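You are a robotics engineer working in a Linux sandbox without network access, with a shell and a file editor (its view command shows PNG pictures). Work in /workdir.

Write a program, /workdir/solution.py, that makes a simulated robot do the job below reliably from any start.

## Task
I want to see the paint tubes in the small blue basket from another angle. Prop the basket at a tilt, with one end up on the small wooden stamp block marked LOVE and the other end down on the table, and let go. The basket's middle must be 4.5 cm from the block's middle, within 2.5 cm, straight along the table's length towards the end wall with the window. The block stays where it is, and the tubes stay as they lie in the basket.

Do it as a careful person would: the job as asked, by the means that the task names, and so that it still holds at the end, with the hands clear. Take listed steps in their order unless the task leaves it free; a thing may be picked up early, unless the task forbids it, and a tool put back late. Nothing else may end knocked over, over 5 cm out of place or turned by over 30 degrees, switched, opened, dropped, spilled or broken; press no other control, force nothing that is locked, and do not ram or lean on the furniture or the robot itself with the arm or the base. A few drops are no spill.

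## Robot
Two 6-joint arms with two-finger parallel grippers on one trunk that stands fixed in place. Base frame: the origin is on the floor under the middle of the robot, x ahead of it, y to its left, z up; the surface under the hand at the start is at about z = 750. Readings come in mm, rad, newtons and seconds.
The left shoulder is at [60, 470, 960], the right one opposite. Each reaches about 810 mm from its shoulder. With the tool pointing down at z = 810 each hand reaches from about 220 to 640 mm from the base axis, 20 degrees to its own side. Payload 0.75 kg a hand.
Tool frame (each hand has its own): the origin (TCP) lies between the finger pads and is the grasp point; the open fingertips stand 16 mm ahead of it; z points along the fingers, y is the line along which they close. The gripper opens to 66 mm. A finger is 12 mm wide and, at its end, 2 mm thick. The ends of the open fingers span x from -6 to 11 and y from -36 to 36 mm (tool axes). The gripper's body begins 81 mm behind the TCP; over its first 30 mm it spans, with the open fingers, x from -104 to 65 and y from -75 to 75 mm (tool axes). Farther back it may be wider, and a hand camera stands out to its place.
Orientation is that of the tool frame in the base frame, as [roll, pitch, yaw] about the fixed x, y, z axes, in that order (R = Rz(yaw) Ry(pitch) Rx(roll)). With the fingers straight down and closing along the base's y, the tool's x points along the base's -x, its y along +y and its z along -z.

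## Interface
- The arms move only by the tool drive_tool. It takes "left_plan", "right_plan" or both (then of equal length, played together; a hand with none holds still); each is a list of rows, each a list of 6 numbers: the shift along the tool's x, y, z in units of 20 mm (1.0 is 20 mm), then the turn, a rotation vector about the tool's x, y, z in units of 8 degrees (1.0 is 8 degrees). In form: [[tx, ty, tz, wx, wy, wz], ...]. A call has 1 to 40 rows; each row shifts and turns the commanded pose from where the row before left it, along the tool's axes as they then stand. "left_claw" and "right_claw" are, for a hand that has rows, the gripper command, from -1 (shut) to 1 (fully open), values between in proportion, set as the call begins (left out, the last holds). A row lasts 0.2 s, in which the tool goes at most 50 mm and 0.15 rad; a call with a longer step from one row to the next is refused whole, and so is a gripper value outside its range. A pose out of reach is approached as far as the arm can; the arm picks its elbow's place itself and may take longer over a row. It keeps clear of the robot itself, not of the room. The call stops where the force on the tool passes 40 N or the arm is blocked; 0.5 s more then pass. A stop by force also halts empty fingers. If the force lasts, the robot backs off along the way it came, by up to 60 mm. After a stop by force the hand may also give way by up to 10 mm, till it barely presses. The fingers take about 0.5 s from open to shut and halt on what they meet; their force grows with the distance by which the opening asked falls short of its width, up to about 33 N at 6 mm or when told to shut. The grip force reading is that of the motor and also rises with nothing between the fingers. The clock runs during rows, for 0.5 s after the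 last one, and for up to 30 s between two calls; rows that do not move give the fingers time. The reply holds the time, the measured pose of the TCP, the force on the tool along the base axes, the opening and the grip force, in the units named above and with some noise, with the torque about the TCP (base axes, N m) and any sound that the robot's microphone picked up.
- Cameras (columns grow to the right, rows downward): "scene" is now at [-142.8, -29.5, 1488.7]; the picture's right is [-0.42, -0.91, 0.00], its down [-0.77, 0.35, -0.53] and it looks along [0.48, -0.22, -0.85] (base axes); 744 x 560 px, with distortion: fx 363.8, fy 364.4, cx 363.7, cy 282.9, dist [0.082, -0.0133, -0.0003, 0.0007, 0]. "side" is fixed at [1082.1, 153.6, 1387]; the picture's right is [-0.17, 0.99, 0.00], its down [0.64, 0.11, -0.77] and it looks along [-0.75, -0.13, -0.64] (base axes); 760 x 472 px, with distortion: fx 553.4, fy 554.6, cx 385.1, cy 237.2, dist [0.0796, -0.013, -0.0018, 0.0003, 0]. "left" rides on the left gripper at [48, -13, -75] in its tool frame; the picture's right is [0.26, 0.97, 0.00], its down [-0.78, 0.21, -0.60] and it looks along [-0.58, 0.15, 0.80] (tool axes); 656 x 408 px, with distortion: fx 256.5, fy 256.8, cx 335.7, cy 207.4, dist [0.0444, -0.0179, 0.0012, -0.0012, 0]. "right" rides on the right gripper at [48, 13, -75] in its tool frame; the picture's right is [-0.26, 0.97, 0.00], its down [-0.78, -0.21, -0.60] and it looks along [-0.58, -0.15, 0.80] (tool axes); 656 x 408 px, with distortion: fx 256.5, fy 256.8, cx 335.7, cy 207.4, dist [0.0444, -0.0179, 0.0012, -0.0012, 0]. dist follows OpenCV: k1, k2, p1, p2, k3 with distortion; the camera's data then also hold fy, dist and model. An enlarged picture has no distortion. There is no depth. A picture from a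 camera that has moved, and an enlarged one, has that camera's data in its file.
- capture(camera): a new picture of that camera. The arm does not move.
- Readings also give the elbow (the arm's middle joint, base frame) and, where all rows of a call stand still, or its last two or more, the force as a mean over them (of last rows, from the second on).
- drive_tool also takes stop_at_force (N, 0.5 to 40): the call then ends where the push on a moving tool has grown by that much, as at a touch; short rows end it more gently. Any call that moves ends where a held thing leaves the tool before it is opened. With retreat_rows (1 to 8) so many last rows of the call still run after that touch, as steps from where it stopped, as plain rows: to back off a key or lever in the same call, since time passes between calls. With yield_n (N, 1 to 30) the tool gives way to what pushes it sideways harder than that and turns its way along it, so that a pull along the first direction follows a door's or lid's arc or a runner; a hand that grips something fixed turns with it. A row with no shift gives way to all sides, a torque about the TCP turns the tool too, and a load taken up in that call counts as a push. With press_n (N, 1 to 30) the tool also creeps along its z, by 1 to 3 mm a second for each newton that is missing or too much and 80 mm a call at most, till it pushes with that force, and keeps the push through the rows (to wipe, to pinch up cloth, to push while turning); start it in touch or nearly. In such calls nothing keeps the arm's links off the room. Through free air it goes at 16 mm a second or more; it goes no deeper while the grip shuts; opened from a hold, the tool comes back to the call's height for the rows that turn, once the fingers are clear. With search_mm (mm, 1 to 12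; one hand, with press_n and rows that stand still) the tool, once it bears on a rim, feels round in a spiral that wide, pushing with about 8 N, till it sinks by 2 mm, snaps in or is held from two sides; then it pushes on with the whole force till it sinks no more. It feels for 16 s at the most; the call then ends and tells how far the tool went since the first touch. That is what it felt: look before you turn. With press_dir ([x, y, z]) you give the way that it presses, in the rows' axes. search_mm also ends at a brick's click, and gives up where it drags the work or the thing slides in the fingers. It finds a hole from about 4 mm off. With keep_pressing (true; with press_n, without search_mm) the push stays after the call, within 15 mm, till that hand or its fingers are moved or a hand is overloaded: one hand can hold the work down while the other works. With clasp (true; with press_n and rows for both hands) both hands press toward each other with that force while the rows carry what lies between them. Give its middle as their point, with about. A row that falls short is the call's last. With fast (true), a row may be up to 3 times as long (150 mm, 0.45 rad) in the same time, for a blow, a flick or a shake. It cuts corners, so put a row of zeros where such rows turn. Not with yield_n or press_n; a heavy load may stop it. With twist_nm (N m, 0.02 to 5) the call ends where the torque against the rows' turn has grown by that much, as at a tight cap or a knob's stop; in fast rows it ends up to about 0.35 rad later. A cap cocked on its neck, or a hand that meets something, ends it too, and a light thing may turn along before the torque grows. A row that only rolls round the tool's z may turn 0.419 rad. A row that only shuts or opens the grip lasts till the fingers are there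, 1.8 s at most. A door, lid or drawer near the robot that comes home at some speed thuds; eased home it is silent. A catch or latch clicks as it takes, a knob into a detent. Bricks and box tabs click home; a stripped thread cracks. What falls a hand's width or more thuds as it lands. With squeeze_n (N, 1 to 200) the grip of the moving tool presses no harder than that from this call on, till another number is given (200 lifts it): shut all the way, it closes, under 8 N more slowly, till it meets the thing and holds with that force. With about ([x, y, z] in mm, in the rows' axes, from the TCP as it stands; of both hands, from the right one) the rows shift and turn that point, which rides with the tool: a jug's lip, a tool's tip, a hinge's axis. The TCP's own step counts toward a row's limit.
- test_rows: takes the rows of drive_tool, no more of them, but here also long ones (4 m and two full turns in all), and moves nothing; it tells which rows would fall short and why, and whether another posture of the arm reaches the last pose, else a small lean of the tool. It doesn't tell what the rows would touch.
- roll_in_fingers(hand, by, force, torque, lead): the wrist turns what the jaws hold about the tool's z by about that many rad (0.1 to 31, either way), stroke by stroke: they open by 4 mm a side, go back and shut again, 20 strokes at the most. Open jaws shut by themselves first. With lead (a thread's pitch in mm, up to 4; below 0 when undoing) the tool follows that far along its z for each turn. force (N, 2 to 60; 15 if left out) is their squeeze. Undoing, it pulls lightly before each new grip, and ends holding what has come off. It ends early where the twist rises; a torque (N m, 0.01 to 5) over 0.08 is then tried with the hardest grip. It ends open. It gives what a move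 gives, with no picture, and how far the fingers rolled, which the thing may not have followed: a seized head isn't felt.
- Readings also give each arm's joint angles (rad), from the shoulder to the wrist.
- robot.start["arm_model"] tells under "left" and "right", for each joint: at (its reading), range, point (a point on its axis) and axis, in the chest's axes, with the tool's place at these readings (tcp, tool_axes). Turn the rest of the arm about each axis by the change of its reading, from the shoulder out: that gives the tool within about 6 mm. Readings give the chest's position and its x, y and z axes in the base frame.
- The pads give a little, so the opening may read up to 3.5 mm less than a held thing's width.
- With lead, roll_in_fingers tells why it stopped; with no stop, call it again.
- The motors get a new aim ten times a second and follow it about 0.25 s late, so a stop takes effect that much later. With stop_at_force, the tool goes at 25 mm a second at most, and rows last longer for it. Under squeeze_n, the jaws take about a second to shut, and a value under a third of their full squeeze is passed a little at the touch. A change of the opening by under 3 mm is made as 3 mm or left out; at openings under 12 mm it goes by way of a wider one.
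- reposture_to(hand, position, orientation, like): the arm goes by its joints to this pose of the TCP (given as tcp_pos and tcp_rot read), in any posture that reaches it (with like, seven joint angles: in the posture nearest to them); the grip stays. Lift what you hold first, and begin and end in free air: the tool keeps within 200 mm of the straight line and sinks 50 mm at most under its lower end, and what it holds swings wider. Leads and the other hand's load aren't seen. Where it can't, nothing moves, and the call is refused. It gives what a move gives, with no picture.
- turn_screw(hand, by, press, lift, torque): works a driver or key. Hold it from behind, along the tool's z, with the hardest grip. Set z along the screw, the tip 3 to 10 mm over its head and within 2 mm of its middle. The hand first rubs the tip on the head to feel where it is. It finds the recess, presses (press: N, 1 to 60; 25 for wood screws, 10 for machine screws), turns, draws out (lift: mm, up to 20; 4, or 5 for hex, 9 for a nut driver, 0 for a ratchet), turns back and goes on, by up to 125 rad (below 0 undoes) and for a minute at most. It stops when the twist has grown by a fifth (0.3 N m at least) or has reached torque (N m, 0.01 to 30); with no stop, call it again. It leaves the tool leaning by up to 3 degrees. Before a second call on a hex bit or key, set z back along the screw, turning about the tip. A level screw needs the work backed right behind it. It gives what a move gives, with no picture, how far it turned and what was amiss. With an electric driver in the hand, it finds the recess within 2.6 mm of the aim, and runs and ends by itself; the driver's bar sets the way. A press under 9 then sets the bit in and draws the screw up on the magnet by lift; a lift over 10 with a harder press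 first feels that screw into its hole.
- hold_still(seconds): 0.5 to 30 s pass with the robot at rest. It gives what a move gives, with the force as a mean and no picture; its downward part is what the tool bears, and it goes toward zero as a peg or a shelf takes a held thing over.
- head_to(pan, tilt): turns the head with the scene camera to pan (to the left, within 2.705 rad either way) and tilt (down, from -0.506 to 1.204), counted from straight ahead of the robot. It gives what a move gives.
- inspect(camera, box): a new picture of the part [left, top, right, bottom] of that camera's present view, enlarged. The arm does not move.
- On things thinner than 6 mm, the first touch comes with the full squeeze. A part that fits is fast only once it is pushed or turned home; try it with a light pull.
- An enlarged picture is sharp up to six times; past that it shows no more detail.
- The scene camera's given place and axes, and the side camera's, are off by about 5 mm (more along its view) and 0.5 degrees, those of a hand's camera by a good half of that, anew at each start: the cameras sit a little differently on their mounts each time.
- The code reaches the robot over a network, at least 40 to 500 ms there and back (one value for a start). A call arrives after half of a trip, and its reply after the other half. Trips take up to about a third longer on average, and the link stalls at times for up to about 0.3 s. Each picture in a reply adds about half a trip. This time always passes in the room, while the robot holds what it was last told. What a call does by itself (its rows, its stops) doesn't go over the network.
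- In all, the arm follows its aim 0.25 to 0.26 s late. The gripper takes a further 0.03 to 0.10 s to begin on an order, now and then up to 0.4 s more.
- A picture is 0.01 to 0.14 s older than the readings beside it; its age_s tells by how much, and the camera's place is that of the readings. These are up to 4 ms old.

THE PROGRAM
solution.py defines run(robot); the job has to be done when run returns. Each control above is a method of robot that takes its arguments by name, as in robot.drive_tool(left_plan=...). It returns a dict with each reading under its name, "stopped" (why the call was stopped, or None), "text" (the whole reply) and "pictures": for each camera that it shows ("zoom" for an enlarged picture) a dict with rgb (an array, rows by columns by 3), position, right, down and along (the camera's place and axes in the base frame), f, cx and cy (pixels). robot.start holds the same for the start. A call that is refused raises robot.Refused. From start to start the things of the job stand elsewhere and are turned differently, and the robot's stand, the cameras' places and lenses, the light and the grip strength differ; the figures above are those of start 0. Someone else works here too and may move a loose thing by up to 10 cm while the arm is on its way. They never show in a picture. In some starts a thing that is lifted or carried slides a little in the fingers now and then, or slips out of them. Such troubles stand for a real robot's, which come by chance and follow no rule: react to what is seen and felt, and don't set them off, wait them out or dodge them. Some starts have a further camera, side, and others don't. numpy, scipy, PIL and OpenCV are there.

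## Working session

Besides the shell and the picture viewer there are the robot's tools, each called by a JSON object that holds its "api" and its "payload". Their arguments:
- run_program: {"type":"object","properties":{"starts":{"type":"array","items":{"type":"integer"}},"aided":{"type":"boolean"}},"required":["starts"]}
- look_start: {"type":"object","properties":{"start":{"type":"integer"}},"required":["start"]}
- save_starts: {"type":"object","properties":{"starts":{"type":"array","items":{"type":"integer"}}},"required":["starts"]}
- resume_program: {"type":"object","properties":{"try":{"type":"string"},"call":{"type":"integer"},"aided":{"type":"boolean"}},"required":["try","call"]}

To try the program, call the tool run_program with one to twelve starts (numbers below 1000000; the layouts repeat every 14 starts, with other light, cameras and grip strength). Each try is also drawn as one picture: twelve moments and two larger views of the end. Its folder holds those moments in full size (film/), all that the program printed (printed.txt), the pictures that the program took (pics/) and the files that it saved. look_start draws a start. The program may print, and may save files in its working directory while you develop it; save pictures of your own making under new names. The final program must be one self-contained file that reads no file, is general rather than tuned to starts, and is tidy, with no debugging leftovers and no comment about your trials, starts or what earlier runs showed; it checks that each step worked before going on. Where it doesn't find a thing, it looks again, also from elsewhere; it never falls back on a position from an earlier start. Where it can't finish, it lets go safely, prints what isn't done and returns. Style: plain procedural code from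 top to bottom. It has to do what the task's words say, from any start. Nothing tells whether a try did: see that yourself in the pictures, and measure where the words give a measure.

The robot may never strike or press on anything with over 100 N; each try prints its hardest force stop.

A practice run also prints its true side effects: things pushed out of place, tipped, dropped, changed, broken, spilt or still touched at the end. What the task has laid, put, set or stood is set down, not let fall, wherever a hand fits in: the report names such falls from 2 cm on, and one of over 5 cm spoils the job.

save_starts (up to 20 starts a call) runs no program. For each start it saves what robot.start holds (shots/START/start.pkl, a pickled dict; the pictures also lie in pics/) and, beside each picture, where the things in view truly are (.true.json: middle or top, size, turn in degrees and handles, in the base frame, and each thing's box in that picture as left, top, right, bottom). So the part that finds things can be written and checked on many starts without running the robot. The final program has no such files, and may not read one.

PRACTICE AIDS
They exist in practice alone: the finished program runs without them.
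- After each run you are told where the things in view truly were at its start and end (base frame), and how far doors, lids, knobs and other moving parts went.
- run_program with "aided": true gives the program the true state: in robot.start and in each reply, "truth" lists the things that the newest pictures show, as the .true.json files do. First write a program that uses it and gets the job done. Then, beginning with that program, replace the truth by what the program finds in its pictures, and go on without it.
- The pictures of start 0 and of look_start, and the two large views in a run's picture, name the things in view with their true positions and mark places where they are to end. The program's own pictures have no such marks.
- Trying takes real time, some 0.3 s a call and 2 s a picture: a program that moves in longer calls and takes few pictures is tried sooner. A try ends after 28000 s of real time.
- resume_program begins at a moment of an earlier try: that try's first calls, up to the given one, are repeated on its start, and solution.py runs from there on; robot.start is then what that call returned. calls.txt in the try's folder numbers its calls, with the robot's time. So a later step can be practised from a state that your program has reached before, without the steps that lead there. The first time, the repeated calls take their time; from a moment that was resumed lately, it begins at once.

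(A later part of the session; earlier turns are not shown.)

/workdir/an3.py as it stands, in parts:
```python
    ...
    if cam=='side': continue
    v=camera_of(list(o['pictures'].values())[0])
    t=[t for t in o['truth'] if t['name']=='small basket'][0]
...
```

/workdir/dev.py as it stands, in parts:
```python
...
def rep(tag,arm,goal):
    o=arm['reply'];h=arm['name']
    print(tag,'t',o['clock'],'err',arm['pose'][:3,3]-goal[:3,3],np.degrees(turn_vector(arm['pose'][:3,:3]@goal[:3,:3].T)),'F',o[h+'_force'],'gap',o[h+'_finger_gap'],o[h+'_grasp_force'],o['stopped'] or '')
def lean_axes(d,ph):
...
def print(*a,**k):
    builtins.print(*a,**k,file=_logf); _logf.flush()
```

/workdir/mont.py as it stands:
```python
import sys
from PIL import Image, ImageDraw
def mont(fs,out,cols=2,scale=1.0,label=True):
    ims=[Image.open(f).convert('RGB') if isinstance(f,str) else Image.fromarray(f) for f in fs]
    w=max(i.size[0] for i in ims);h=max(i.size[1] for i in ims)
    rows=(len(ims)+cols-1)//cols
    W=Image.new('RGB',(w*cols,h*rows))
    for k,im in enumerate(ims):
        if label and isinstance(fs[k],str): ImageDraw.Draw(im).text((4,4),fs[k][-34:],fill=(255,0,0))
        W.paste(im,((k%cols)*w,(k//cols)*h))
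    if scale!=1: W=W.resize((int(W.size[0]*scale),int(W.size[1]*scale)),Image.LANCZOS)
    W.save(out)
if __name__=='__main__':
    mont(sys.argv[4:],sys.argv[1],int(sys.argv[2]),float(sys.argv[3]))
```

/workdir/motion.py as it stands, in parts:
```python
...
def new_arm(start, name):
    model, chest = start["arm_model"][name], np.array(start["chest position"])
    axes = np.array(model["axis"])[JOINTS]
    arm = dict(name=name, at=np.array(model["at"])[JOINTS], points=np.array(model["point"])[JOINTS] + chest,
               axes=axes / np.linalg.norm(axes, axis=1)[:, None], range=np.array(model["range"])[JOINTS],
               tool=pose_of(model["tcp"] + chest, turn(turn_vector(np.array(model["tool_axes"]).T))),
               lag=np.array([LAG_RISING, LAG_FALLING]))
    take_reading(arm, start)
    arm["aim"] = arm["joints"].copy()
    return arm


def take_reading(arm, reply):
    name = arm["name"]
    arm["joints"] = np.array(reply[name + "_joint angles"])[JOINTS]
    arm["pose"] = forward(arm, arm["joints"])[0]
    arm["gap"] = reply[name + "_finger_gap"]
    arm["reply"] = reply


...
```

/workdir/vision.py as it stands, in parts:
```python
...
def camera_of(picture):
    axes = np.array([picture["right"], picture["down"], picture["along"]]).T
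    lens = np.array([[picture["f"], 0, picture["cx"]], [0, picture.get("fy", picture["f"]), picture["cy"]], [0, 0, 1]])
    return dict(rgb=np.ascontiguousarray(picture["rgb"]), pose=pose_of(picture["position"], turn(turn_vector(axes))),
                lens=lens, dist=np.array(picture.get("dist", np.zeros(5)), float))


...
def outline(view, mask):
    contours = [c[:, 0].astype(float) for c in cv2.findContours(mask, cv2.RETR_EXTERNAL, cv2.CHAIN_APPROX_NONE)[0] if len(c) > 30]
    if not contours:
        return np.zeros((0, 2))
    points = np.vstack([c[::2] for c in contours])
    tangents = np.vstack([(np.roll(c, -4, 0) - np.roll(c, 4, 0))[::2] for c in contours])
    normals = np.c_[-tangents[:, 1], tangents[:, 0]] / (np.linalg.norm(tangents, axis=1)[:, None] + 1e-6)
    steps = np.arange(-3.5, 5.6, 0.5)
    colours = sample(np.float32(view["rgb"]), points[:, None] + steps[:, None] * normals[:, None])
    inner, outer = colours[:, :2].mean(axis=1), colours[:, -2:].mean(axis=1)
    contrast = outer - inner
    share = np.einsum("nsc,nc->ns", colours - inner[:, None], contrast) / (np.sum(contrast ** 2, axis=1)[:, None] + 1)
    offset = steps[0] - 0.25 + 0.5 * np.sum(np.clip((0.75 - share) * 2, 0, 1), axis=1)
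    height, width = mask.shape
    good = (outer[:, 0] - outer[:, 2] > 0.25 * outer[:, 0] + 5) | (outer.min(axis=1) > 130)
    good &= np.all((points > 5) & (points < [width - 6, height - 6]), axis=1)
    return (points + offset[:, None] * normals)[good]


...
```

View /workdir/pics/a.png

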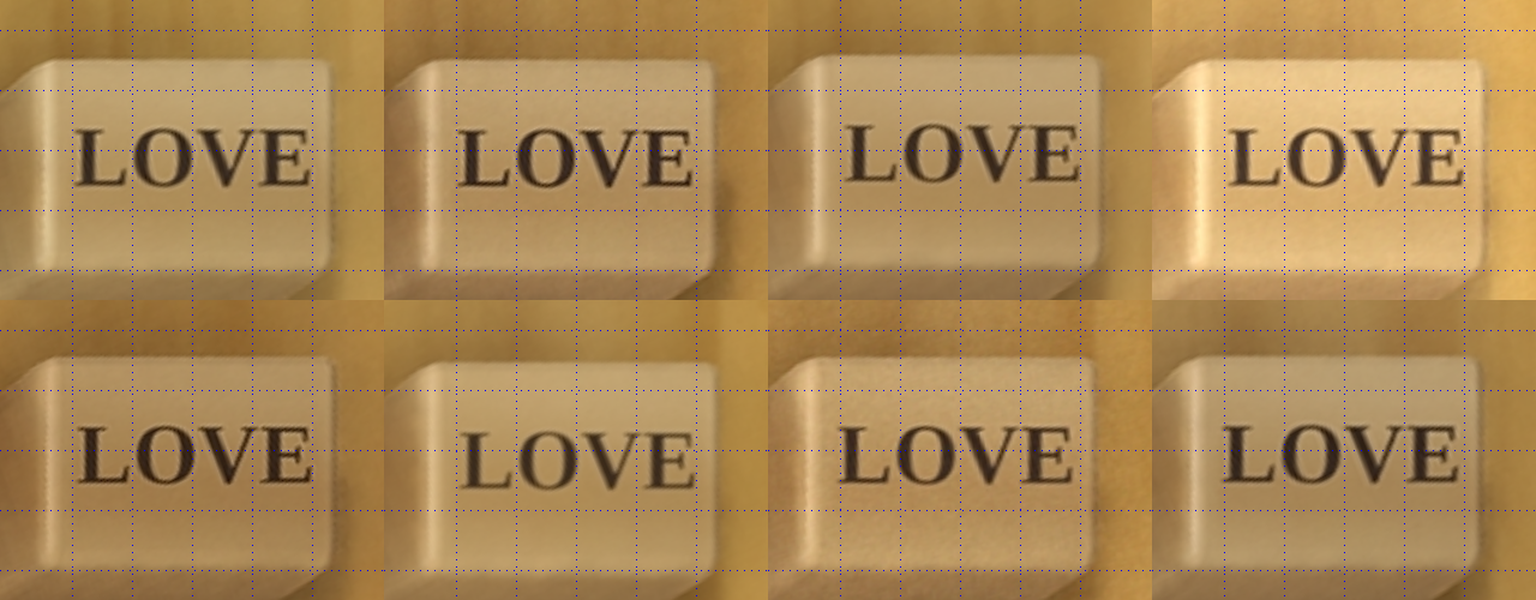

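```bash
cd /workdir; cat > main.py <<'E'
"""Prop the small blue basket on the stamp block marked LOVE, its low end towards the window.

The head camera finds the table's edge and the block and follows the basket's pose from its outline. One hand brings
the basket near the block if need be; then a hand pinches a wall, tilts the basket and sets it down on block and table.
Poses are 4 x 4 matrices in the base frame, lengths are in mm.
"""
import cv2
import numpy as np
from scipy.optimize import least_squares
from scipy.spatial.transform import Rotation

UP = np.array([0.0, 0.0, 1.0])
TABLE_Z = 750.0
BASKET = np.array([170.0, 99.8, 54.8])   # body; its frame is in the middle of its underside, x along its length
WALL = 3.0
HANGER = np.array([0.0, 62.0, 76.0])     # middle of the top bar of the wire hanger on one long wall
BLOCK = np.array([50.0, 36.0, 24.0])     # its frame is in the middle of its top, x along the word
OFFSET = 45.0                            # from the block's middle to the basket's
CLEARANCE = 14.0                         # under the basket while it is carried
PINCH_GAP = 30.0                         # opening of the fingers as they pass a wall

JOINTS = [0, 1, 3, 4, 5, 6]
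# How far each joint rests from its aim, through friction and weight, after turning forwards and backwards.
LAG = np.radians([[-0.12, -0.35, -0.45, -0.2, -0.15, -0.1], [0.15, 1.9, 0.35, 0.35, 0.5, 0.25]])
PARKING = {"left": [330.0, 450.0, 1080.0], "right": [300.0, -330.0, 1080.0]}
FINGERS_DOWN = np.diag([-1.0, 1.0, -1.0])

CORNERS = np.array([[x, y, z] for x in (-1, 1) for y in (-1, 1) for z in (-1, 1)])
EDGES = np.array([(i, j) for i in range(8) for j in range(i) if np.sum(CORNERS[i] != CORNERS[j]) == 1])
EDGE_FACES = (CORNERS[EDGES[:, 0]] + CORNERS[EDGES[:, 1]]) // 2
# The word LOVE as strokes (width, points), from the middle of the block's top, y downwards.
LETTERS = [(1.9, [(-17.3, -4), (-17.3, 4)]), (0.8, [(-19, 4.3), (-11.7, 4.3), (-11.4, 2.3)]),
           (0.7, [(-19, -4.3), (-15.4, -4.3)]),
           (0.8, [(-5 + 4.1 * np.cos(t), 4.4 * np.sin(t)) for t in np.linspace(0, 2 * np.pi, 25)]),
           (1.8, [(-8.1, -2.8), (-8.8, 0), (-8.1, 2.8)]), (1.8, [(-1.9, -2.8), (-1.2, 0), (-1.9, 2.8)]),
           (1.8, [(2.6, -4), (5.7, 3.7)]), (0.8, [(9.3, -4.3), (5.8, 4.4)]),
           (0.7, [(0.8, -4.3), (4.6, -4.3)]), (0.7, [(7.6, -4.3), (10.5, -4.3)]),
           (1.9, [(13.3, -4), (13.3, 4)]), (0.8, [(11.4, -4.3), (18.6, -4.3), (18.7, -2.5)]),
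           (0.8, [(13.3, -0.1), (17.2, -0.1)]), (0.8, [(11.4, 4.3), (19, 4.3), (19.3, 2.3)])]


# ---------------------------------------------------------------- geometry

def turn(vector):
    return Rotation.from_rotvec(vector).as_matrix()


def turn_vector(matrix):
    return Rotation.from_matrix(matrix).as_rotvec()


def pose_of(position, axes):
    pose = np.eye(4)
    pose[:3, :3], pose[:3, 3] = axes, position
    return pose


def level_pose(position, yaw):
    return pose_of(position, turn(UP * yaw))


def yaw_of(pose):
    return np.arctan2(pose[1, 0], pose[0, 0])


def tilt_of(pose):
    return np.degrees(np.arccos(min(1.0, pose[2, 2])))


def shifted(pose, by):
    return pose_of(pose[:3, 3] + by, pose[:3, :3])


def to_world(pose, points):
    return np.asarray(points) @ pose[:3, :3].T + pose[:3, 3]


def to_local(pose, points):
    return (np.asarray(points) - pose[:3, 3]) @ pose[:3, :3]


def basket_middle(pose):
    return to_world(pose, UP * BASKET[2] / 2)


def basket_corners(pose):
    return to_world(pose, (CORNERS + UP) * BASKET / 2)


def apart(first, second):
    """The farthest that a corner of the basket lies from itself in two poses."""
    return np.linalg.norm(basket_corners(first) - basket_corners(second), axis=1).max()


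def between(first, last, step):
    """Even steps from one pose to another; a radian counts as 200 mm."""
    shift, twist = last[:3, 3] - first[:3, 3], turn_vector(first[:3, :3].T @ last[:3, :3])
    count = max(1, int(np.ceil(max(np.linalg.norm(shift), 200 * np.linalg.norm(twist)) / step)))
    return [pose_of(first[:3, 3] + shift * k / count, first[:3, :3] @ turn(twist * k / count))
            for k in range(1, count + 1)]


# ---------------------------------------------------------------- arms

def new_arm(start, name):
    model, chest = start["arm_model"][name], np.array(start["chest position"])
    axes = np.array(model["axis"])[JOINTS]
    arm = dict(name=name, at=np.array(model["at"])[JOINTS], points=np.array(model["point"])[JOINTS] + chest,
               axes=axes / np.linalg.norm(axes, axis=1)[:, None], range=np.array(model["range"])[JOINTS],
               tool=pose_of(model["tcp"] + chest, turn(turn_vector(np.array(model["tool_axes"]).T))),
               lag=LAG.copy(), error=None, adrift=False)
    take_reading(arm, start)
    arm["aim"] = arm["joints"]
    arm["parking"] = pose_of(PARKING[name], FINGERS_DOWN)
    arm["parked"] = inverse(arm, arm["parking"], arm["joints"])
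    return arm


def take_reading(arm, reply):
    arm["joints"] = np.array(reply[arm["name"] + "_joint angles"])[JOINTS]
    arm["pose"] = forward(arm, arm["joints"])[0]
    arm["gap"] = reply[arm["name"] + "_finger_gap"]


def forward(arm, joints):
    """The tool's pose and Jacobian at these joint angles."""
    chain, axes, points = np.eye(4), [], []
    for axis, point, link in zip(arm["axes"], arm["points"], turn(arm["axes"] * (joints - arm["at"])[:, None])):
        axes.append(chain[:3, :3] @ axis)
        points.append(to_world(chain, point))
        chain = chain @ pose_of(point - link @ point, link)
    pose = chain @ arm["tool"]
    return pose, np.c_[np.cross(axes, pose[:3, 3] - points), 200 * np.array(axes)].T


def inverse(arm, pose, joints):
    """Joint angles near the given ones that put the tool at a pose; None if there are none."""
    for _ in range(40):
        now, jacobian = forward(arm, joints)
        miss = np.r_[pose[:3, 3] - now[:3, 3], 200 * turn_vector(pose[:3, :3] @ now[:3, :3].T)]
        if np.linalg.norm(miss) < 0.05:
            return joints if np.all((joints > arm["range"][:, 0]) & (joints < arm["range"][:, 1])) else None
        step = np.linalg.solve(jacobian.T @ jacobian + 4 * np.eye(6), jacobian.T @ miss)
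        joints = joints + step * min(1, 0.3 / np.abs(step).max())
    return None


def as_read(arm, pose):
    """The pose that the readings give when the tool truly is at this one."""
    if arm["error"] is None:
        return pose
    return pose_of(pose[:3, 3] - arm["error"][:3, 3], arm["error"][:3, :3].T @ pose[:3, :3])


def reaches(arm, pose, spare):
    """Whether the tool gets to a pose with this much of the arm's length to spare."""
    pose = as_read(arm, pose)
    outward = to_world(pose, [0, 0, -200]) - arm["points"][1]
    length = np.linalg.norm(outward)
    return length + spare < 602 and inverse(arm, shifted(pose, outward * spare / length), arm["parked"]) is not None


def play(robot, arm, aims, **options):
    """Send the joints' aims as rows; tells whether they ran to their end."""
    rows, last = [], forward(arm, arm["aim"])[0]
    for aim in aims:
        for pose in between(last, forward(arm, aim)[0], 28):
            row = np.linalg.inv(last) @ pose
            rows.append(np.r_[row[:3, 3] / 20, turn_vector(row[:3, :3]) / np.radians(8)].tolist())
            last = pose
    for first in range(0, len(rows), 40):
        reply = robot.drive_tool(**{arm["name"] + "_plan": rows[first:first + 40]}, **options)
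        take_reading(arm, reply)
        if reply["stopped"]:
            print(f"The {arm['name']} arm stopped: {reply['stopped']}")
            arm["aim"], arm["adrift"] = arm["joints"], True
            return False
    arm["aim"] = aims[-1]
    return True


def move(robot, arm, goals, step):
    """Go through poses (as read), aiming each joint past its goal by its lag, and learn the lags from the result."""
    joints, held, aim, last = arm["joints"], arm["joints"], arm["aim"], arm["pose"]
    aims, way = [], np.zeros(6)
    for goal in goals:
        for pose in between(last, goal, step):
            joints = inverse(arm, pose, joints)
            if joints is None:
                return False
            moving = np.abs(joints - held) > np.radians(0.12)
            way = np.where(moving, np.sign(joints - held), way)
            lag = np.where(way > 0, *arm["lag"])
            if not aims:
                aims.append(np.where(moving, held - lag, aim))
            held, aim = np.where(moving, joints, held), np.where(moving, joints - lag, aim)
            aims.append(aim)
        last = goal
    if not play(robot, arm, aims + [aim]):
        return False
    learnt = arm["lag"] + 0.6 * np.array([way > 0, way < 0]) * (arm["joints"] - aim - arm["lag"])
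    arm["lag"] = np.clip(learnt, LAG - np.radians(1.5), LAG + np.radians(1.5))
    return True


def move_exactly(robot, arm, goal, step):
    for _ in range(4):
        if not move(robot, arm, [goal], step):
            return False
        if np.linalg.norm(arm["pose"][:3, 3] - goal[:3, 3]) < 2.5:
            return True
    return np.linalg.norm(arm["pose"][:3, 3] - goal[:3, 3]) < 6


def set_gap(robot, arm, gap):
    return play(robot, arm, [arm["aim"]] * 4, **{arm["name"] + "_claw": gap / 33 - 1})


def holds_wall(arm):
    return 0.8 < arm["gap"] < 7


def park(robot, arm):
    """Take an empty hand straight up from the table and out of the head camera's way."""
    arm["lag"] = LAG.copy()
    height = arm["pose"][2, 3] - TABLE_Z
    if height < 110:
        move(robot, arm, [shifted(arm["pose"], UP * (120 - height))], 10)
    if np.linalg.norm(arm["pose"][:3, 3] - arm["parking"][:3, 3]) > 25 and not arm["adrift"]:
        raised = shifted(arm["pose"], UP * max(0, TABLE_Z + 190 - arm["pose"][2, 3]))
        arm["adrift"] = not move(robot, arm, [raised, arm["parking"]], 26)
    if arm["adrift"]:
        take_reading(arm, robot.reposture_to(hand=arm["name"], position=PARKING[arm["name"]],
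                                             orientation=[np.pi, 0.0, np.pi],
                                             like=np.insert(arm["parked"], 2, 0.0).tolist()))
        arm["aim"], arm["adrift"] = arm["parked"], False


# ---------------------------------------------------------------- cameras

def view_of(picture, mount=np.eye(4)):
    axes = np.array([picture["right"], picture["down"], picture["along"]]).T
    lens = np.array([[picture["f"], 0, picture["cx"]], [0, picture.get("fy", picture["f"]), picture["cy"]], [0, 0, 1]])
    return dict(rgb=np.ascontiguousarray(picture["rgb"]), lens=lens, dist=np.array(picture.get("dist", [0.0] * 5)),
                pose=pose_of(picture["position"], turn(turn_vector(axes))) @ mount)


def to_pixels(view, points):
    local = to_local(view["pose"], points)
    flat = local[..., :2] / np.maximum(local[..., 2:], 1)
    square = np.minimum(np.sum(flat ** 2, axis=-1, keepdims=True), 3)
    bent = flat * (1 + view["dist"][0] * square + view["dist"][1] * square ** 2)
    return bent * np.diag(view["lens"])[:2] + view["lens"][:2, 2]


def to_rays(view, pixels):
    flat = cv2.undistortPoints(np.reshape(pixels, (-1, 1, 2)).astype(float), view["lens"], view["dist"])[:, 0]
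    rays = np.c_[flat, np.ones(len(flat))] @ view["pose"][:3, :3].T
    return rays / np.linalg.norm(rays, axis=1)[:, None]


def on_level(view, pixels, height):
    """Where the pixels' rays meet a level plane."""
    rays, eye = to_rays(view, pixels), view["pose"][:3, 3]
    return eye + rays * (height - eye[2]) / np.minimum(rays[:, 2:], -1e-3)


def sample(image, pixels):
    pixels = np.float32(pixels)
    return cv2.remap(image, pixels[..., 0], pixels[..., 1], cv2.INTER_LINEAR, borderMode=cv2.BORDER_REPLICATE)


def is_wood(colours):
    return colours[..., 0] - colours[..., 2] > 0.25 * colours[..., 0] + 5


def look(robot, world):
    world["scene"] = robot.capture(camera="scene")["pictures"]["scene"]
    return view_of(world["scene"], world["mount"])


def turn_head(robot, world, pan, tilt):
    robot.head_to(pan=float(np.clip(pan, -2.7, 2.7)), tilt=float(np.clip(tilt, -0.5, 1.2)))
    return look(robot, world)


def zoom(robot, world, point, radius):
    """An enlarged head picture of what lies within a radius of a point; the head turns to it if it must."""
    view = view_of(world["scene"], world["mount"])
    size, sight = np.array(view["rgb"].shape[1::-1]), point - view["pose"][:3, 3]
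    half = np.minimum(radius * view["lens"][0, 0] / np.linalg.norm(sight) * np.array([1.3, 1.0]), size / 2)
    middle = to_pixels(view, point)
    if np.any(middle < half / 2) or np.any(middle > size - half / 2):
        view = turn_head(robot, world, np.arctan2(sight[1], sight[0]), np.arctan2(-sight[2], np.hypot(*sight[:2])))
        middle = to_pixels(view, point)
    middle = np.clip(middle, half, size - half)
    box = [int(value) for value in np.r_[middle - half, middle + half]]
    return view_of(robot.inspect(camera="scene", box=box)["pictures"]["zoom"], world["mount"])


# ---------------------------------------------------------------- seeing the basket

def blue_mask(rgb):
    smooth = cv2.GaussianBlur(np.float32(rgb), (0, 0), 0.8)
    blueness = (smooth[..., 2] - smooth[..., :2].max(axis=2)) / (smooth[..., 2] + 15)
    return cv2.morphologyEx(np.uint8(blueness > 0.2), cv2.MORPH_OPEN, np.ones((3, 3), np.uint8))


def blue_outline(view):
    """Rays through the borders of blue patches, where these meet wood or white and so not the dark robot."""
    found = cv2.findContours(blue_mask(view["rgb"]), cv2.RETR_EXTERNAL, cv2.CHAIN_APPROX_NONE)[0]
    contours = [contour[:, 0].astype(float) for contour in found if len(contour) > 50]
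    if not contours:
        return np.zeros((0, 3))
    points = np.vstack([contour[::2] for contour in contours])
    tangents = np.vstack([(np.roll(contour, -4, 0) - np.roll(contour, 4, 0))[::2] for contour in contours])
    normals = np.c_[-tangents[:, 1], tangents[:, 0]] / (np.linalg.norm(tangents, axis=1)[:, None] + 1e-6)
    steps = np.arange(-3.5, 5.6, 0.5)
    colours = sample(np.float32(view["rgb"]), points[:, None] + steps[:, None] * normals[:, None])
    inner, outer = colours[:, :2].mean(axis=1), colours[:, -2:].mean(axis=1)
    contrast = outer - inner
    share = np.einsum("nsc,nc->ns", colours - inner[:, None], contrast) / (np.sum(contrast ** 2, axis=1)[:, None] + 1)
    halfway = steps[0] - 0.25 + 0.5 * np.sum(np.clip(1.5 - 2 * share, 0, 1), axis=1)
    inside = np.all((points > 5) & (points < np.array(view["rgb"].shape[1::-1]) - 6), axis=1)
    return to_rays(view, points + halfway[:, None] * normals)[inside & (is_wood(outer) | (outer.min(axis=1) > 130))]


def outside_by(pose, eye, rays):
    """How far each ray passes outside the basket's outline; below zero it goes through the basket."""
    eye = to_local(pose, eye) - UP * BASKET[2] / 2
    on_outline = np.sum(EDGE_FACES * eye > BASKET / 2, axis=1) == 1
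    first, second = CORNERS[EDGES[on_outline].T] * BASKET / 2 - eye
    normals = np.cross(first, second)
    normals *= (np.sign(normals @ eye) / np.linalg.norm(normals, axis=1))[:, None]
    angles = rays @ pose[:3, :3] @ normals.T
    return angles.max(axis=1) * np.linalg.norm(first + second, axis=1)[angles.argmax(axis=1)] / 2


def nudged(pose, change):
    return pose_of(pose[:3, 3] + change[:3], turn(change[3:] / 100) @ pose[:3, :3])


def fit_basket(view, guesses, slack):
    """The basket's pose from its outline, starting from guesses that may be off by the slack; None if none fits."""
    eye, outline = view["pose"][:3, 3], blue_outline(view)
    on_table, free = np.eye(6)[:, [0, 1, 5]], np.eye(6)
    best, most = None, 100
    for pose in guesses:
        rays = outline[outside_by(pose, eye, outline) < slack]
        if len(rays) < most:
            continue
        for moves, scale in ((on_table, slack / 4), (free, 3), (free, 1), (free, 0.3)):
            fit = least_squares(lambda x: outside_by(nudged(pose, moves @ x), eye, rays), np.zeros(moves.shape[1]),
                                loss="cauchy", f_scale=scale, max_nfev=25, xtol=1e-3, ftol=1e-4)
            pose = nudged(pose, moves @ fit.x)
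        fitting = np.abs(fit.fun) < 0.6
        well_fixed = np.linalg.eigvalsh(fit.jac.T @ fit.jac)[0] > 0.02
        near_table = -35 < pose[2, 3] - TABLE_Z < 110 and tilt_of(pose) < 35
        if well_fixed and near_table and fitting.sum() > max(most, 0.6 * len(rays)):
            best, most = pose, fitting.sum()
            if fitting.mean() > 0.9:
                break
    return best


def track_basket(robot, world, expected):
    return fit_basket(zoom(robot, world, basket_middle(expected), 150), [expected], 30)


def hanger_side(view, basket):
    """The sign of the basket's y on the side of its wire hanger, judged where that would stand against the table."""
    far = -np.sign(to_local(basket, view["pose"][:3, 3])[1])
    bar = np.stack(np.meshgrid(np.linspace(-30, 30, 21), 0, np.linspace(-6, 6, 25), indexing="ij"), axis=-1)[:, 0]
    colours = sample(np.float32(view["rgb"]), to_pixels(view, to_world(basket, bar + HANGER * [0, far, 1])))
    return far if np.mean(np.any(~is_wood(colours), axis=1)) > 0.6 else -far


def head_views(robot, world):
    """The head camera's picture as it stands, then turned to one side after another."""
    yield look(robot, world)
    for pan, tilt in ((-0.1, 0.8), (0.5, 0.8), (-0.8, 0.8), (-0.1, 1.1)):
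        yield turn_head(robot, world, pan, tilt)


def find_basket(robot, world):
    """The basket's pose, with its hanger on the side of its -y; None if it is not seen."""
    for wide in head_views(robot, world):
        _, _, stats, centres = cv2.connectedComponentsWithStats(blue_mask(wide["rgb"]))
        for patch in 1 + np.argsort(-stats[1:, cv2.CC_STAT_AREA])[:6]:
            spot = on_level(wide, centres[patch], TABLE_Z + BASKET[2] / 2)[0]
            scale = np.linalg.norm(spot - wide["pose"][:3, 3]) / wide["lens"][0, 0]
            if np.hypot(*spot[:2]) > 1000 or stats[patch, cv2.CC_STAT_AREA] * scale ** 2 < 4000:
                continue
            view = zoom(robot, world, spot, 150)
            guesses = [level_pose(spot - UP * BASKET[2] / 2, yaw) for yaw in np.radians([45, 75, 15, 105, 165, 135])]
            basket = fit_basket(view, guesses, 40)
            if basket is not None:
                return basket if hanger_side(view, basket) < 0 else basket @ level_pose([0, 0, 0], np.pi)
    return None


def level_head_camera(world, basket):
    """Correct the head camera's mount so that the basket is seen to stand flat on the table; gives its pose then."""
    camera = view_of(world["scene"], world["mount"])["pose"]
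    levelling = turn(np.cross(basket[:3, 2], UP))
    fix = pose_of(camera[:3, 3] - levelling @ camera[:3, 3], levelling)
    fix[2, 3] += TABLE_Z - (fix @ basket)[2, 3]
    world["mount"] = world["mount"] @ np.linalg.inv(camera) @ fix @ camera
    return fix @ basket


def hand_view(robot, arm, basket):
    """A picture of the hand's camera, placed by the basket in it, which also tells where the tool truly is."""
    view = view_of(robot.capture(camera=arm["name"])["pictures"][arm["name"]])
    seen = fit_basket(view, [basket, shifted(basket, UP * 12), shifted(basket, -UP * 12)], 45)
    if seen is None or apart(seen, basket) > 60:
        return None
    fix = basket @ np.linalg.inv(seen)
    arm["error"] = pose_of((fix @ arm["pose"] - arm["pose"])[:3, 3], fix[:3, :3])
    return dict(view, pose=fix @ view["pose"])


# ---------------------------------------------------------------- seeing the table and the block

def find_table_yaw(robot, world, basket):
    """The direction along the table to the window, which is on the left of whoever faces the table's white apron."""
    for wide in head_views(robot, world):
        view = zoom(robot, world, basket[:3, 3], 330)
        grey = cv2.GaussianBlur(view["rgb"][..., 2], (0, 0), 1.0)
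        lines, edges = cv2.createLineSegmentDetector().detect(grey)[0], []
        for ends in [] if lines is None else lines.reshape(-1, 2, 2):
            first, second = on_level(view, ends, TABLE_Z)
            if np.linalg.norm(second - first) < 150:
                continue
            normal = (ends[1] - ends[0])[::-1] * [-1, 1] / np.linalg.norm(ends[1] - ends[0])
            beside = np.linspace(*ends, 20) + 3 * np.array([normal, -normal])[:, None]
            wood, white = sorted(np.median(sample(np.float32(view["rgb"]), beside), axis=1), key=min)
            if is_wood(wood) and not is_wood(white) and white.min() > 90:
                edges.append((second - first) * np.sign(np.cross(basket[:3, 3] - first, second - first)[2]))
        if edges:
            along = max(edges, key=np.linalg.norm)
            return np.arctan2(along[1], along[0])
    return None


def word_template(yaw, pitch):
    """The ink of the word on a level square patch whose columns run along x and whose rows run against y."""
    fine, count = 0.1, 2 * int(21 / pitch) + 1
    ink = np.zeros((round(count * pitch / fine),) * 2, np.uint8)
    for width, points in LETTERS:
        turned = np.array(points) @ turn(UP * yaw)[:2, :2]
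        cv2.polylines(ink, [np.int32(turned / fine + len(ink) / 2)], False, 255, int(width / fine))
    return cv2.resize(np.float32(ink), (count, count), interpolation=cv2.INTER_AREA)


def match_word(view, middle, radius, pitch, yaws):
    """How well, and at which pose, the word matches best at the height of the block's top around a point."""
    count = int(radius / pitch)
    rows, columns = np.mgrid[-count:count + 1, -count:count + 1] * pitch
    grid = np.dstack([middle[0] + columns, middle[1] - rows, np.full(rows.shape, TABLE_Z + BLOCK[2])])
    shade = np.log(sample(np.float32(view["rgb"][..., 0]), to_pixels(view, grid)) + 10)
    width = 2 * int(2 / pitch) + 1
    ink = cv2.GaussianBlur(cv2.morphologyEx(shade, cv2.MORPH_BLACKHAT, np.ones((width, width))), (0, 0), 1)
    best = (0, None)
    for yaw in yaws:
        template = cv2.GaussianBlur(word_template(yaw, pitch), (0, 0), 1)
        _, score, _, (column, row) = cv2.minMaxLoc(cv2.matchTemplate(ink, template, cv2.TM_CCOEFF_NORMED))
        if score > best[0]:
            best = (score, level_pose(grid[row + len(template) // 2, column + len(template) // 2], yaw))
    return best


def confirm_block(view, guess):
    """The block's pose if its word can be read close to where it is thought to be, else None."""
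    score, block = match_word(view, guess[:3, 3], 40, 0.5, yaw_of(guess) + np.radians(np.arange(-10, 11, 2)))
    return block if score > 0.65 else None


def search_block(robot, world, spot, radius):
    """Look for the block around a point with the head camera; None if it is not seen there."""
    guess = match_word(zoom(robot, world, spot, radius), spot, radius, 1.0, np.radians(np.arange(0, 360, 7.5)))[1]
    return None if guess is None else confirm_block(zoom(robot, world, guess[:3, 3], 130), guess)


def find_block(robot, world, basket, last):
    """The block's pose, looked for where it was last seen, then all along the table; None if it is not seen."""
    spots = [] if last is None else [(last[:3, 3], 150)]
    spots += [(to_world(level_pose(basket[:3, 3], world["yaw"]), [along, -across, 0]), 240)
              for across in (50, 300) for along in (-230, -480, 50, 300)]
    for spot, radius in spots:
        block = search_block(robot, world, spot, radius)
        if block is not None:
            return block
    return None


def find_block_from_above(robot, world, arms, basket):
    """Look for the block beside the basket with the hands' cameras; None if they do not see it."""
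    for arm in arms:
        for grip in grips(arm, basket, 0, [20]) + grips(arm, basket, 1, [20]):
            if not go_to_view(robot, arm, basket, grip, 260):
                continue
            view = hand_view(robot, arm, basket)
            park(robot, arm)
            if view is not None:
                guess = match_word(view, basket[:3, 3], 300, 1.0, np.radians(np.arange(0, 360, 7.5)))[1]
                block = None if guess is None else confirm_block(view, guess)
                if block is not None:
                    return block
    return None


# ---------------------------------------------------------------- planning

def over_table(basket):
    return basket_corners(basket)[:, 2].min() - TABLE_Z


def over_block(basket, block, margin=0.0):
    """The least gap between the block's top and the basket's underside, widened by a margin; inf if it is beside it."""
    top = np.stack(np.meshgrid(np.linspace(-1, 1, 7), np.linspace(-1, 1, 7), 0), axis=-1).reshape(-1, 3)
    points = to_local(basket, to_world(block, top * (BLOCK / 2 - 0.5)))
    under = np.all(np.abs(points[:, :2]) < BASKET[:2] / 2 + margin, axis=1)
    return points[under, 2].min(initial=np.inf)


def resting_pose(middle, yaw, block):
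    """The basket with its middle over a point: flat, or with its near end on the block if that lies under it."""
    basket = level_pose([middle[0], middle[1], TABLE_Z], yaw)
    sign = -np.sign(to_local(basket, block[:3, 3])[0])
    for tilt in np.radians(np.arange(0, 25, 0.1)):
        basket = pose_of([0, 0, 0], turn(UP * yaw) @ turn([0, sign * tilt, 0]))
        basket = shifted(basket, (middle - basket_middle(basket)) * [1, 1, 0] - UP * over_table(basket))
        if over_block(basket, block) > 0:
            break
    return basket


def along_table(world, basket):
    """The yaw along the table's length that is nearest to the basket's own."""
    return world["yaw"] + np.pi * (np.cos(yaw_of(basket) - world["yaw"]) < 0)


def goal_pose(world, basket, block):
    middle = to_world(level_pose(block[:3, 3], world["yaw"]), [OFFSET, 0, 0])
    return resting_pose(middle, along_table(world, basket), block)


def is_propped(world, basket, block, within):
    goal = goal_pose(world, basket, block)
    placed = np.linalg.norm((basket_middle(basket) - basket_middle(goal))[:2]) < within
    straight = basket[:3, 0] @ goal[:3, 0] > np.cos(np.radians(12))
    return placed and straight and over_table(basket) < 3 and abs(over_block(basket, block)) < 4


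def grips(arm, basket, axis, leans):
    """Tool poses in the basket's frame that pinch an end wall (axis 0) or the long wall free of the hanger (axis 1).

    The fingers lean in the wall's plane, away from the shoulder. They go as deep as the tubes let them and as their
    tapering back edge clears the neighbouring wall."""
    normal, along = np.eye(3)[axis], np.eye(3)[1 - axis]
    along = -along * np.sign(to_local(basket, arm["points"][1]) @ along)
    from_corner = min(BASKET[1 - axis] / 2 - WALL, 55)
    poses = []
    for lean in np.radians(leans):
        sin, cos = np.sin(lean), np.cos(lean)
        depth = min((from_corner * (cos - 0.36 * sin) - 16) / (sin + 0.36 * cos), (14, 9)[axis])
        ahead, back = sin * along - cos * UP, -cos * along - sin * UP
        for side in ((-1, 1), (1,))[axis]:
            spot = side * normal * (BASKET[axis] - WALL) / 2 + along * (from_corner + WALL - BASKET[1 - axis] / 2)
            poses.append(pose_of(spot + UP * (BASKET[2] - depth), np.c_[back, np.cross(ahead, back), ahead]))
    return poses


def grip_serves(arm, grip, poses, spare):
    return all(reaches(arm, shifted(pose @ grip, UP * lift), spare) for pose in poses for lift in (0, 45))


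def first_grip(arm, poses, axis, leans):
    """The most upright grip with which the arm can have the basket at each of the poses, or None."""
    spare = 18 if arm["error"] is None else 10
    return next((grip for grip in grips(arm, poses[0], axis, leans) if grip_serves(arm, grip, poses, spare)), None)


def handover_poses(world, basket, block):
    """Poses flat on the table, clear of the block on its window side, between the basket's line and the block's."""
    frame = level_pose(block[:3, 3] * [1, 1, 0] + UP * TABLE_Z, world["yaw"])
    aside = to_local(frame, basket[:3, 3])[1]
    edge = np.abs(frame[:3, 0] @ block[:3, :2]) @ BLOCK[:2] / 2
    return [level_pose(to_world(frame, [edge + gap + BASKET[0] / 2, share * aside, 0]), along_table(world, basket))
            for gap in (35, 22) for share in (0, 0.5, 1)]


def plan_step(world, arms, basket, block):
    """The next carry as (arm, grip, target): to the goal if a firm grip reaches, else to where the other arm has one."""
    goal = goal_pose(world, basket, block)
    firm, leaning = range(15, 36, 5), range(15, 56, 5)
    for arm in arms:
        grip = first_grip(arm, [basket, goal], 1, firm)
        if grip is not None:
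            return arm, grip, goal
    options = []
    for giver, taker in (arms, arms[::-1]):
        for spot in handover_poses(world, basket, block):
            second = first_grip(taker, [spot, goal], 1, range(15, 41, 5))
            first = None if second is None else first_grip(giver, [basket, spot], 0, leaning)
            if first is not None and apart(basket, spot) > 15:
                options.append((first[2, 2] + second[2, 2], (giver, first, spot)))
    if options:
        return min(options, key=lambda option: option[0])[1]
    for lean in leaning:
        for arm in arms:
            for axis in (1, 0):
                grip = first_grip(arm, [basket, goal], axis, [lean])
                if grip is not None:
                    return arm, grip, goal
    return None


# ---------------------------------------------------------------- handling the basket

def go_to_view(robot, arm, basket, grip, distance):
    """Point the open hand at the basket from a distance, turned as for the grip."""
    axes = (basket @ grip)[:3, :3]
    pose = as_read(arm, pose_of(basket_middle(basket) - distance * axes[:, 2], axes))
    return set_gap(robot, arm, 66) and move(robot, arm, [shifted(pose, UP * 50), pose], 26)


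def pinch(robot, world, arm, basket, grip, target):
    """Take the basket by a wall; gives its pose in the shut hand, or None if it is not held."""
    if not go_to_view(robot, arm, basket, grip, 170):
        return None
    seen = track_basket(robot, world, basket)
    if seen is None or apart(seen, basket) > 25 or hand_view(robot, arm, seen) is None:
        return None
    if not grip_serves(arm, grip, [seen, target], 3) or not set_gap(robot, arm, PINCH_GAP):
        return None
    for height, step in ((50, 16), (0, 7)):
        basket = seen
        if not move_exactly(robot, arm, as_read(arm, basket @ shifted(grip, UP * height)), step):
            return None
        seen = track_basket(robot, world, basket)
        if seen is None or apart(seen, basket) > 8:
            return None
    if not set_gap(robot, arm, 0) or not holds_wall(arm):
        return None
    basket = track_basket(robot, world, seen)
    return seen if basket is None else basket


def steer(robot, world, arm, basket, target, step):
    """Move the held basket to a pose; gives the pose that it has then, or None if it has left the fingers."""
    hold = np.linalg.inv(basket) @ arm["pose"]
    move(robot, arm, [pose @ hold for pose in between(basket, target, 20)], step)
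    if not holds_wall(arm):
        return None
    expected = arm["pose"] @ np.linalg.inv(hold)
    seen = track_basket(robot, world, expected)
    return expected if seen is None else seen


def hovering(pose, block):
    """The pose at the height at which the basket is clear of table and block."""
    return shifted(pose, UP * (CLEARANCE - min(over_table(pose), over_block(pose, block, 8))))


def carry(robot, world, arm, basket, target, block):
    """Lift the basket, turn it as it is to rest, and bring it just over the target in short, watched legs."""
    above = hovering(target, block)
    lifted = hovering(pose_of(basket[:3, 3], target[:3, :3]), block)
    height = max(hovering(pose, block)[2, 3] for pose in [lifted] + between(lifted, above, 10))
    lifted[2, 3] = above[2, 3] = height
    for leg in [lifted] + between(lifted, above, 60):
        for _ in range(3):
            basket = steer(robot, world, arm, basket, leg, 7)
            if basket is None or apart(basket, leg) < 7:
                break
        if basket is None or apart(basket, leg) > 12:
            break
    return basket


def set_down(robot, world, arm, basket, block):
    """Lower the held basket where it is until the table, and the block if that is under it, bear it."""
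    for press in (-4, 2, 2, 3, 4):
        rest = resting_pose(basket_middle(basket), yaw_of(basket), block)
        if np.abs(basket_corners(basket) - basket_corners(rest))[:, 2].max() < 2:
            return
        basket = steer(robot, world, arm, basket, shifted(rest, -UP * press), 3)
        if basket is None:
            return


def let_go(robot, arm):
    if arm["gap"] < PINCH_GAP - 5:
        set_gap(robot, arm, PINCH_GAP)
    park(robot, arm)


def prop_basket(robot, arms):
    """Do the job; gives what is left undone, or None."""
    world = dict(mount=np.eye(4))
    basket = find_basket(robot, world)
    if basket is None:
        return "the blue basket was not found"
    basket = level_head_camera(world, basket)
    world["yaw"] = find_table_yaw(robot, world, basket)
    if world["yaw"] is None:
        return "the table's edge was not found"
    block = None
    for carries_left in range(10, -1, -1):
        if block is None or over_block(basket, block, 40) == np.inf or over_block(basket, block) < -6 or tilt_of(basket) < 3:
            block = find_block(robot, world, basket, block)
            block = find_block_from_above(robot, world, arms, basket) if block is None else block
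            if block is None:
                return "the block marked LOVE was not found"
        if is_propped(world, basket, block, 12):
            return None
        step = plan_step(world, arms, basket, block)
        if step is None or not carries_left:
            return "no hand reaches both the basket and its place" if step is None else "the basket would not settle"
        arm, grip, target = step
        held = pinch(robot, world, arm, basket, grip, target)
        if held is not None:
            held = carry(robot, world, arm, held, target, block)
        if held is not None:
            set_down(robot, world, arm, held, block)
        let_go(robot, arm)
        basket = find_basket(robot, world)
        if basket is None:
            return "the blue basket was lost from sight"


def run(robot):
    arms = [new_arm(robot.start, name) for name in ("right", "left")]
    for arm in arms:
        park(robot, arm)
    undone = prop_basket(robot, arms)
    print("The basket is propped on the block." if undone is None else f"Not done: {undone}.")
E
cat > an4.py <<'E'
import pickle,time
exec(open('main.py').read())
np.set_printoptions(precision=1,suppress=True,linewidth=200)
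for i in range(1,13):
    log=dict(pickle.load(open(f'runs/006_start{i}/log.pkl','rb')))
    st=pickle.load(open(f'shots/{i}/start.pkl','rb'))
    world=dict(mount=np.eye(4))
    class R:
        def capture(s,camera): return log['full'] if camera=='scene' else log['view']
        def inspect(s,camera,box): return log[s.next.pop(0)]
    r=R(); t0=time.time()
    r.next=['basket']; B=find_basket(r,world); B=level_head_camera(world,B)
    r.next=['wide']; world['yaw']=find_table_yaw(r,world,B)
    T={t['name']:np.array(t['centre']) for t in log['wide']['truth'] if 'centre' in t}
    vw=view_of(log['wide']['pictures']['zoom'],world['mount']); sc,g=match_word(vw,B[:3,3]-[130,200,0],240,1.0,np.radians(np.arange(0,360,7.5)))
    sc2,S=match_word(view_of(log['block']['pictures']['zoom'],world['mount']),g[:3,3],40,.5,yaw_of(g)+np.radians(np.arange(-10,11,2)))
    sc3=match_word(vw,B[:3,3]+[130,0,0],240,1.0,np.radians(np.arange(0,360,7.5)))[0]
    arms=[new_arm(st,n) for n in('right','left')]
    t1=time.time(); a,gr,tg=plan_step(world,arms,B,S); t2=time.time()
    take_reading(arms[1],log['view']); hv=hand_view(r,arms[1],B); E=arms[1]['error']
    print(i,'B',(B[:3,3]-T['small basket']-[-5.3,5.3,-39])[:2],'S',(S[:3,3]-T['rubber stamp'])[:2],'yaws',np.degrees([yaw_of(B),world['yaw'],yaw_of(S)]),'sc %.2f %.2f %.2f'%(sc,sc2,sc3),a['name'],round(tilt_of(gr@np.diag([1,-1,-1,1]))),gr[:3,3],to_local(S,tg[:3,3])[:2],'E',E[:3,3],'t %.1f %.1f'%(t1-t0,t2-t1))
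E
python3 an4.py
```

```text
Traceback (most recent call last):
  File "/workdir/an4.py", line 20, in <module>
    take_reading(arms[1],log['view']); hv=hand_view(r,arms[1],B); E=arms[1]['error']
    ~~~~~~~~~~~~^^^^^^^^^^^^^^^^^^^^^
  File "<string>", line 120, in take_reading
KeyError: 'left_joint angles'
```

```bash
cd /workdir; python3 - <<'E'
s=open('an4.py').read()
s=s.replace("take_reading(arms[1],log['view']); ","pc=view_of(log['view']['pictures']['left'])['pose']; p0=view_of(st['pictures']['left'])['pose']; arms[1]['pose']=pc@np.linalg.inv(p0)@arms[1]['pose']; ")
open('an4.py','w').write(s)
E
python3 an4.py
```

```text
1 B [3.  6.5] S [3.2 4.8] yaws [ 45.3  45.3 -45. ] sc 0.97 0.96 0.60 left 20 [-83.5   0.   40.8] [-57.1 124.8] E [17.6 24.3  1.3] t 0.6 0.1Traceback (most recent call last):
  File "/workdir/an4.py", line 12, in <module>
    r.next=['basket']; B=find_basket(r,world); B=level_head_camera(world,B)
                         ~~~~~~~~~~~^^^^^^^^^
  File "<string>", line 394, in find_basket
  File "<string>", line 298, in zoom
  File "/workdir/an4.py", line 10, in inspect
    def inspect(s,camera,box): return log[s.next.pop(0)]
                                          ~~~~~~~~~~^^^
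IndexError: pop from empty list
```

```bash
cd /workdir; sed -i 's/log\[s.next.pop(0)\]/log[s.next[0]]/' an4.py; sed -i "s/sc3=match_word(vw,B\[:3,3\]+\[130,0,0\],240,1.0,np.radians(np.arange(0,360,7.5)))\[0\]/g3=match_word(vw,B[:3,3]+[130,0,0],240,1.0,np.radians(np.arange(0,360,7.5)))[1]; sc3=match_word(vw,g3[:3,3],40,.5,yaw_of(g3)+np.radians(np.arange(-10,11,2)))[0]/" an4.py; python3 an4.py
```

```text
1 B [3.  6.5] S [3.2 4.8] yaws [ 45.3  45.3 -45. ] sc 0.97 0.96 0.44 left 20 [-83.5   0.   40.8] [-57.1 124.8] E [17.6 24.3  1.3] t 0.5 0.1
2 B [1.9 0.3] S [ 1.6 -0.9] yaws [ 45.2  45.1 -45. ] sc 0.94 0.97 0.48 left 15 [-83.5   0.   40.8] [-48.8 137.9] E [ -4.9 -10.5  -2.4] t 0.6 0.2
3 B [-1.9 10.7] S [-0.2  9. ] yaws [ 45.6  45.6 -45. ] sc 0.95 0.96 0.45 left 30 [-83.5   0.   40.8] [-39.5 124.9] E [-1.7  5.7 -1.4] t 0.5 0.1
4 B [ 6.9 -2.6] S [ 6.6 -3.8] yaws [ 45.  45. -45.] sc 0.95 0.96 0.44 left 35 [-83.5   0.   40.8] [-52.7 125. ] E [ 2.6 -1.2  2.3] t 0.5 0.2
5 B [ 4.2 -9.8] S [ 1.4 -9. ] yaws [ 44.5  44.5 -45. ] sc 0.95 0.96 0.44 left 15 [-83.5   0.   40.8] [-85.1 126. ] E [13.4  1.1  7.7] t 0.6 0.2
6 B [ 5.2 -8.6] S [ 2.9 -9.3] yaws [-135.3   44.7  -45. ] sc 0.95 0.95 0.44 left 15 [83.5  0.  40.8] [-104.2  125.7] E [-0.   6.3  0.8] t 0.6 0.2
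7 B [-0.1 -0.5] S [ 0.1 -1.2] yaws [-134.6   45.4  -45. ] sc 0.96 0.96 0.47 left 35 [83.5  0.  40.8] [-21.1 125. ] E [-6.9 -2.8 -1.5] t 0.6 0.1
8 B [ 3.7 -0.6] S [ 2.9 -0.8] yaws [ 45.  45. -45.] sc 0.96 0.97 0.46 left 25 [-83.5   0.   40.8] [-57.3 125. ] E [-2.3 -6.5 -3. ] t 0.6 0.1
9 B [-4.8 16.1] S [-2.6 13.9] yaws [ 45.7  45.6 -45. ] sc 0.96 0.96 0.51 left 15 [-83.5   0.   40.8] [-78.9 124.4] E [-8.4 24.5 -0.2] t 0.6 0.2
10 B [5.3 4. ] S [5.5 2.3] yaws [ 45.2  45.2 -45. ] sc 0.96 0.95 0.46 left 15 [-83.5   0.   40.8] [-100.3  124.7] E [3.7 0.8 1.1] t 0.6 0.2
11 B [ 3.6 -3.7] S [ 3.3 -4.9] yaws [ 45.  45. -45.] sc 0.95 0.96 0.95 right 35 [-27.   48.4  45.8] [ 0. 45.] E [9.6 7.3 4.5] t 0.6 0.0
12 B [ 8.1 -2.9] S [ 7.8 -3.6] yaws [ 45.  45. -45.] sc 0.97 0.96 0.46 left 15 [-83.5   0.   40.8] [-85.6 125.1] E [ 8.5 11.6  7. ] t 0.6 0.2
```

```bash
cd /workdir; cat > an5.py <<'E'
import pickle,time
exec(open('main.py').read())
ims=[]
for i in range(1,13):
    log=dict(pickle.load(open(f'runs/006_start{i}/log.pkl','rb')))
    o=log['basket']; v=view_of(o['pictures']['zoom'])
    t=[t for t in o['truth'] if t['name']=='small basket'][0]
    B=fit_basket(v,[level_pose(np.array(t['centre'])+[-5.3,5.3,-39],np.pi/4)],40)
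    z,x=np.mgrid[15:-15:-.33,-55:55:.33]
    im=sample(v['rgb'],to_pixels(v,to_world(B,np.dstack([x,0*x,z])+HANGER*[0,-1,1])))
    im[45,::5]=(255,0,0); ims.append(im)
    c=sample(np.float32(v['rgb']),to_pixels(v,to_world(B,np.dstack([x,0*x,z])[:,75:-75]+HANGER*[0,-1,1]))).mean(1)
    r=c[:,2]/c[:,0]; print(i,r.max().round(2),np.median(r).round(2),z[r.argmax(),0].round(1),end=' | ')
from mont import mont
mont(ims,'pics/a.png',3,1)
E
python3 an5.py
```

```text
1 1.04 0.48 -1.8 | 2 1.06 0.46 -2.2 | 3 1.02 0.47 -1.5 | 4 1.04 0.48 -1.8 | 5 0.96 0.43 -2.2 | 6 0.59 0.53 -0.5 | 7 0.73 0.61 -0.5 | 8 1.03 0.47 -1.8 | 9 1.13 0.57 -2.2 | 10 0.83 0.39 -0.5 | 11 1.0 0.46 -1.8 | 12 0.73 0.48 -0.5 | 
```

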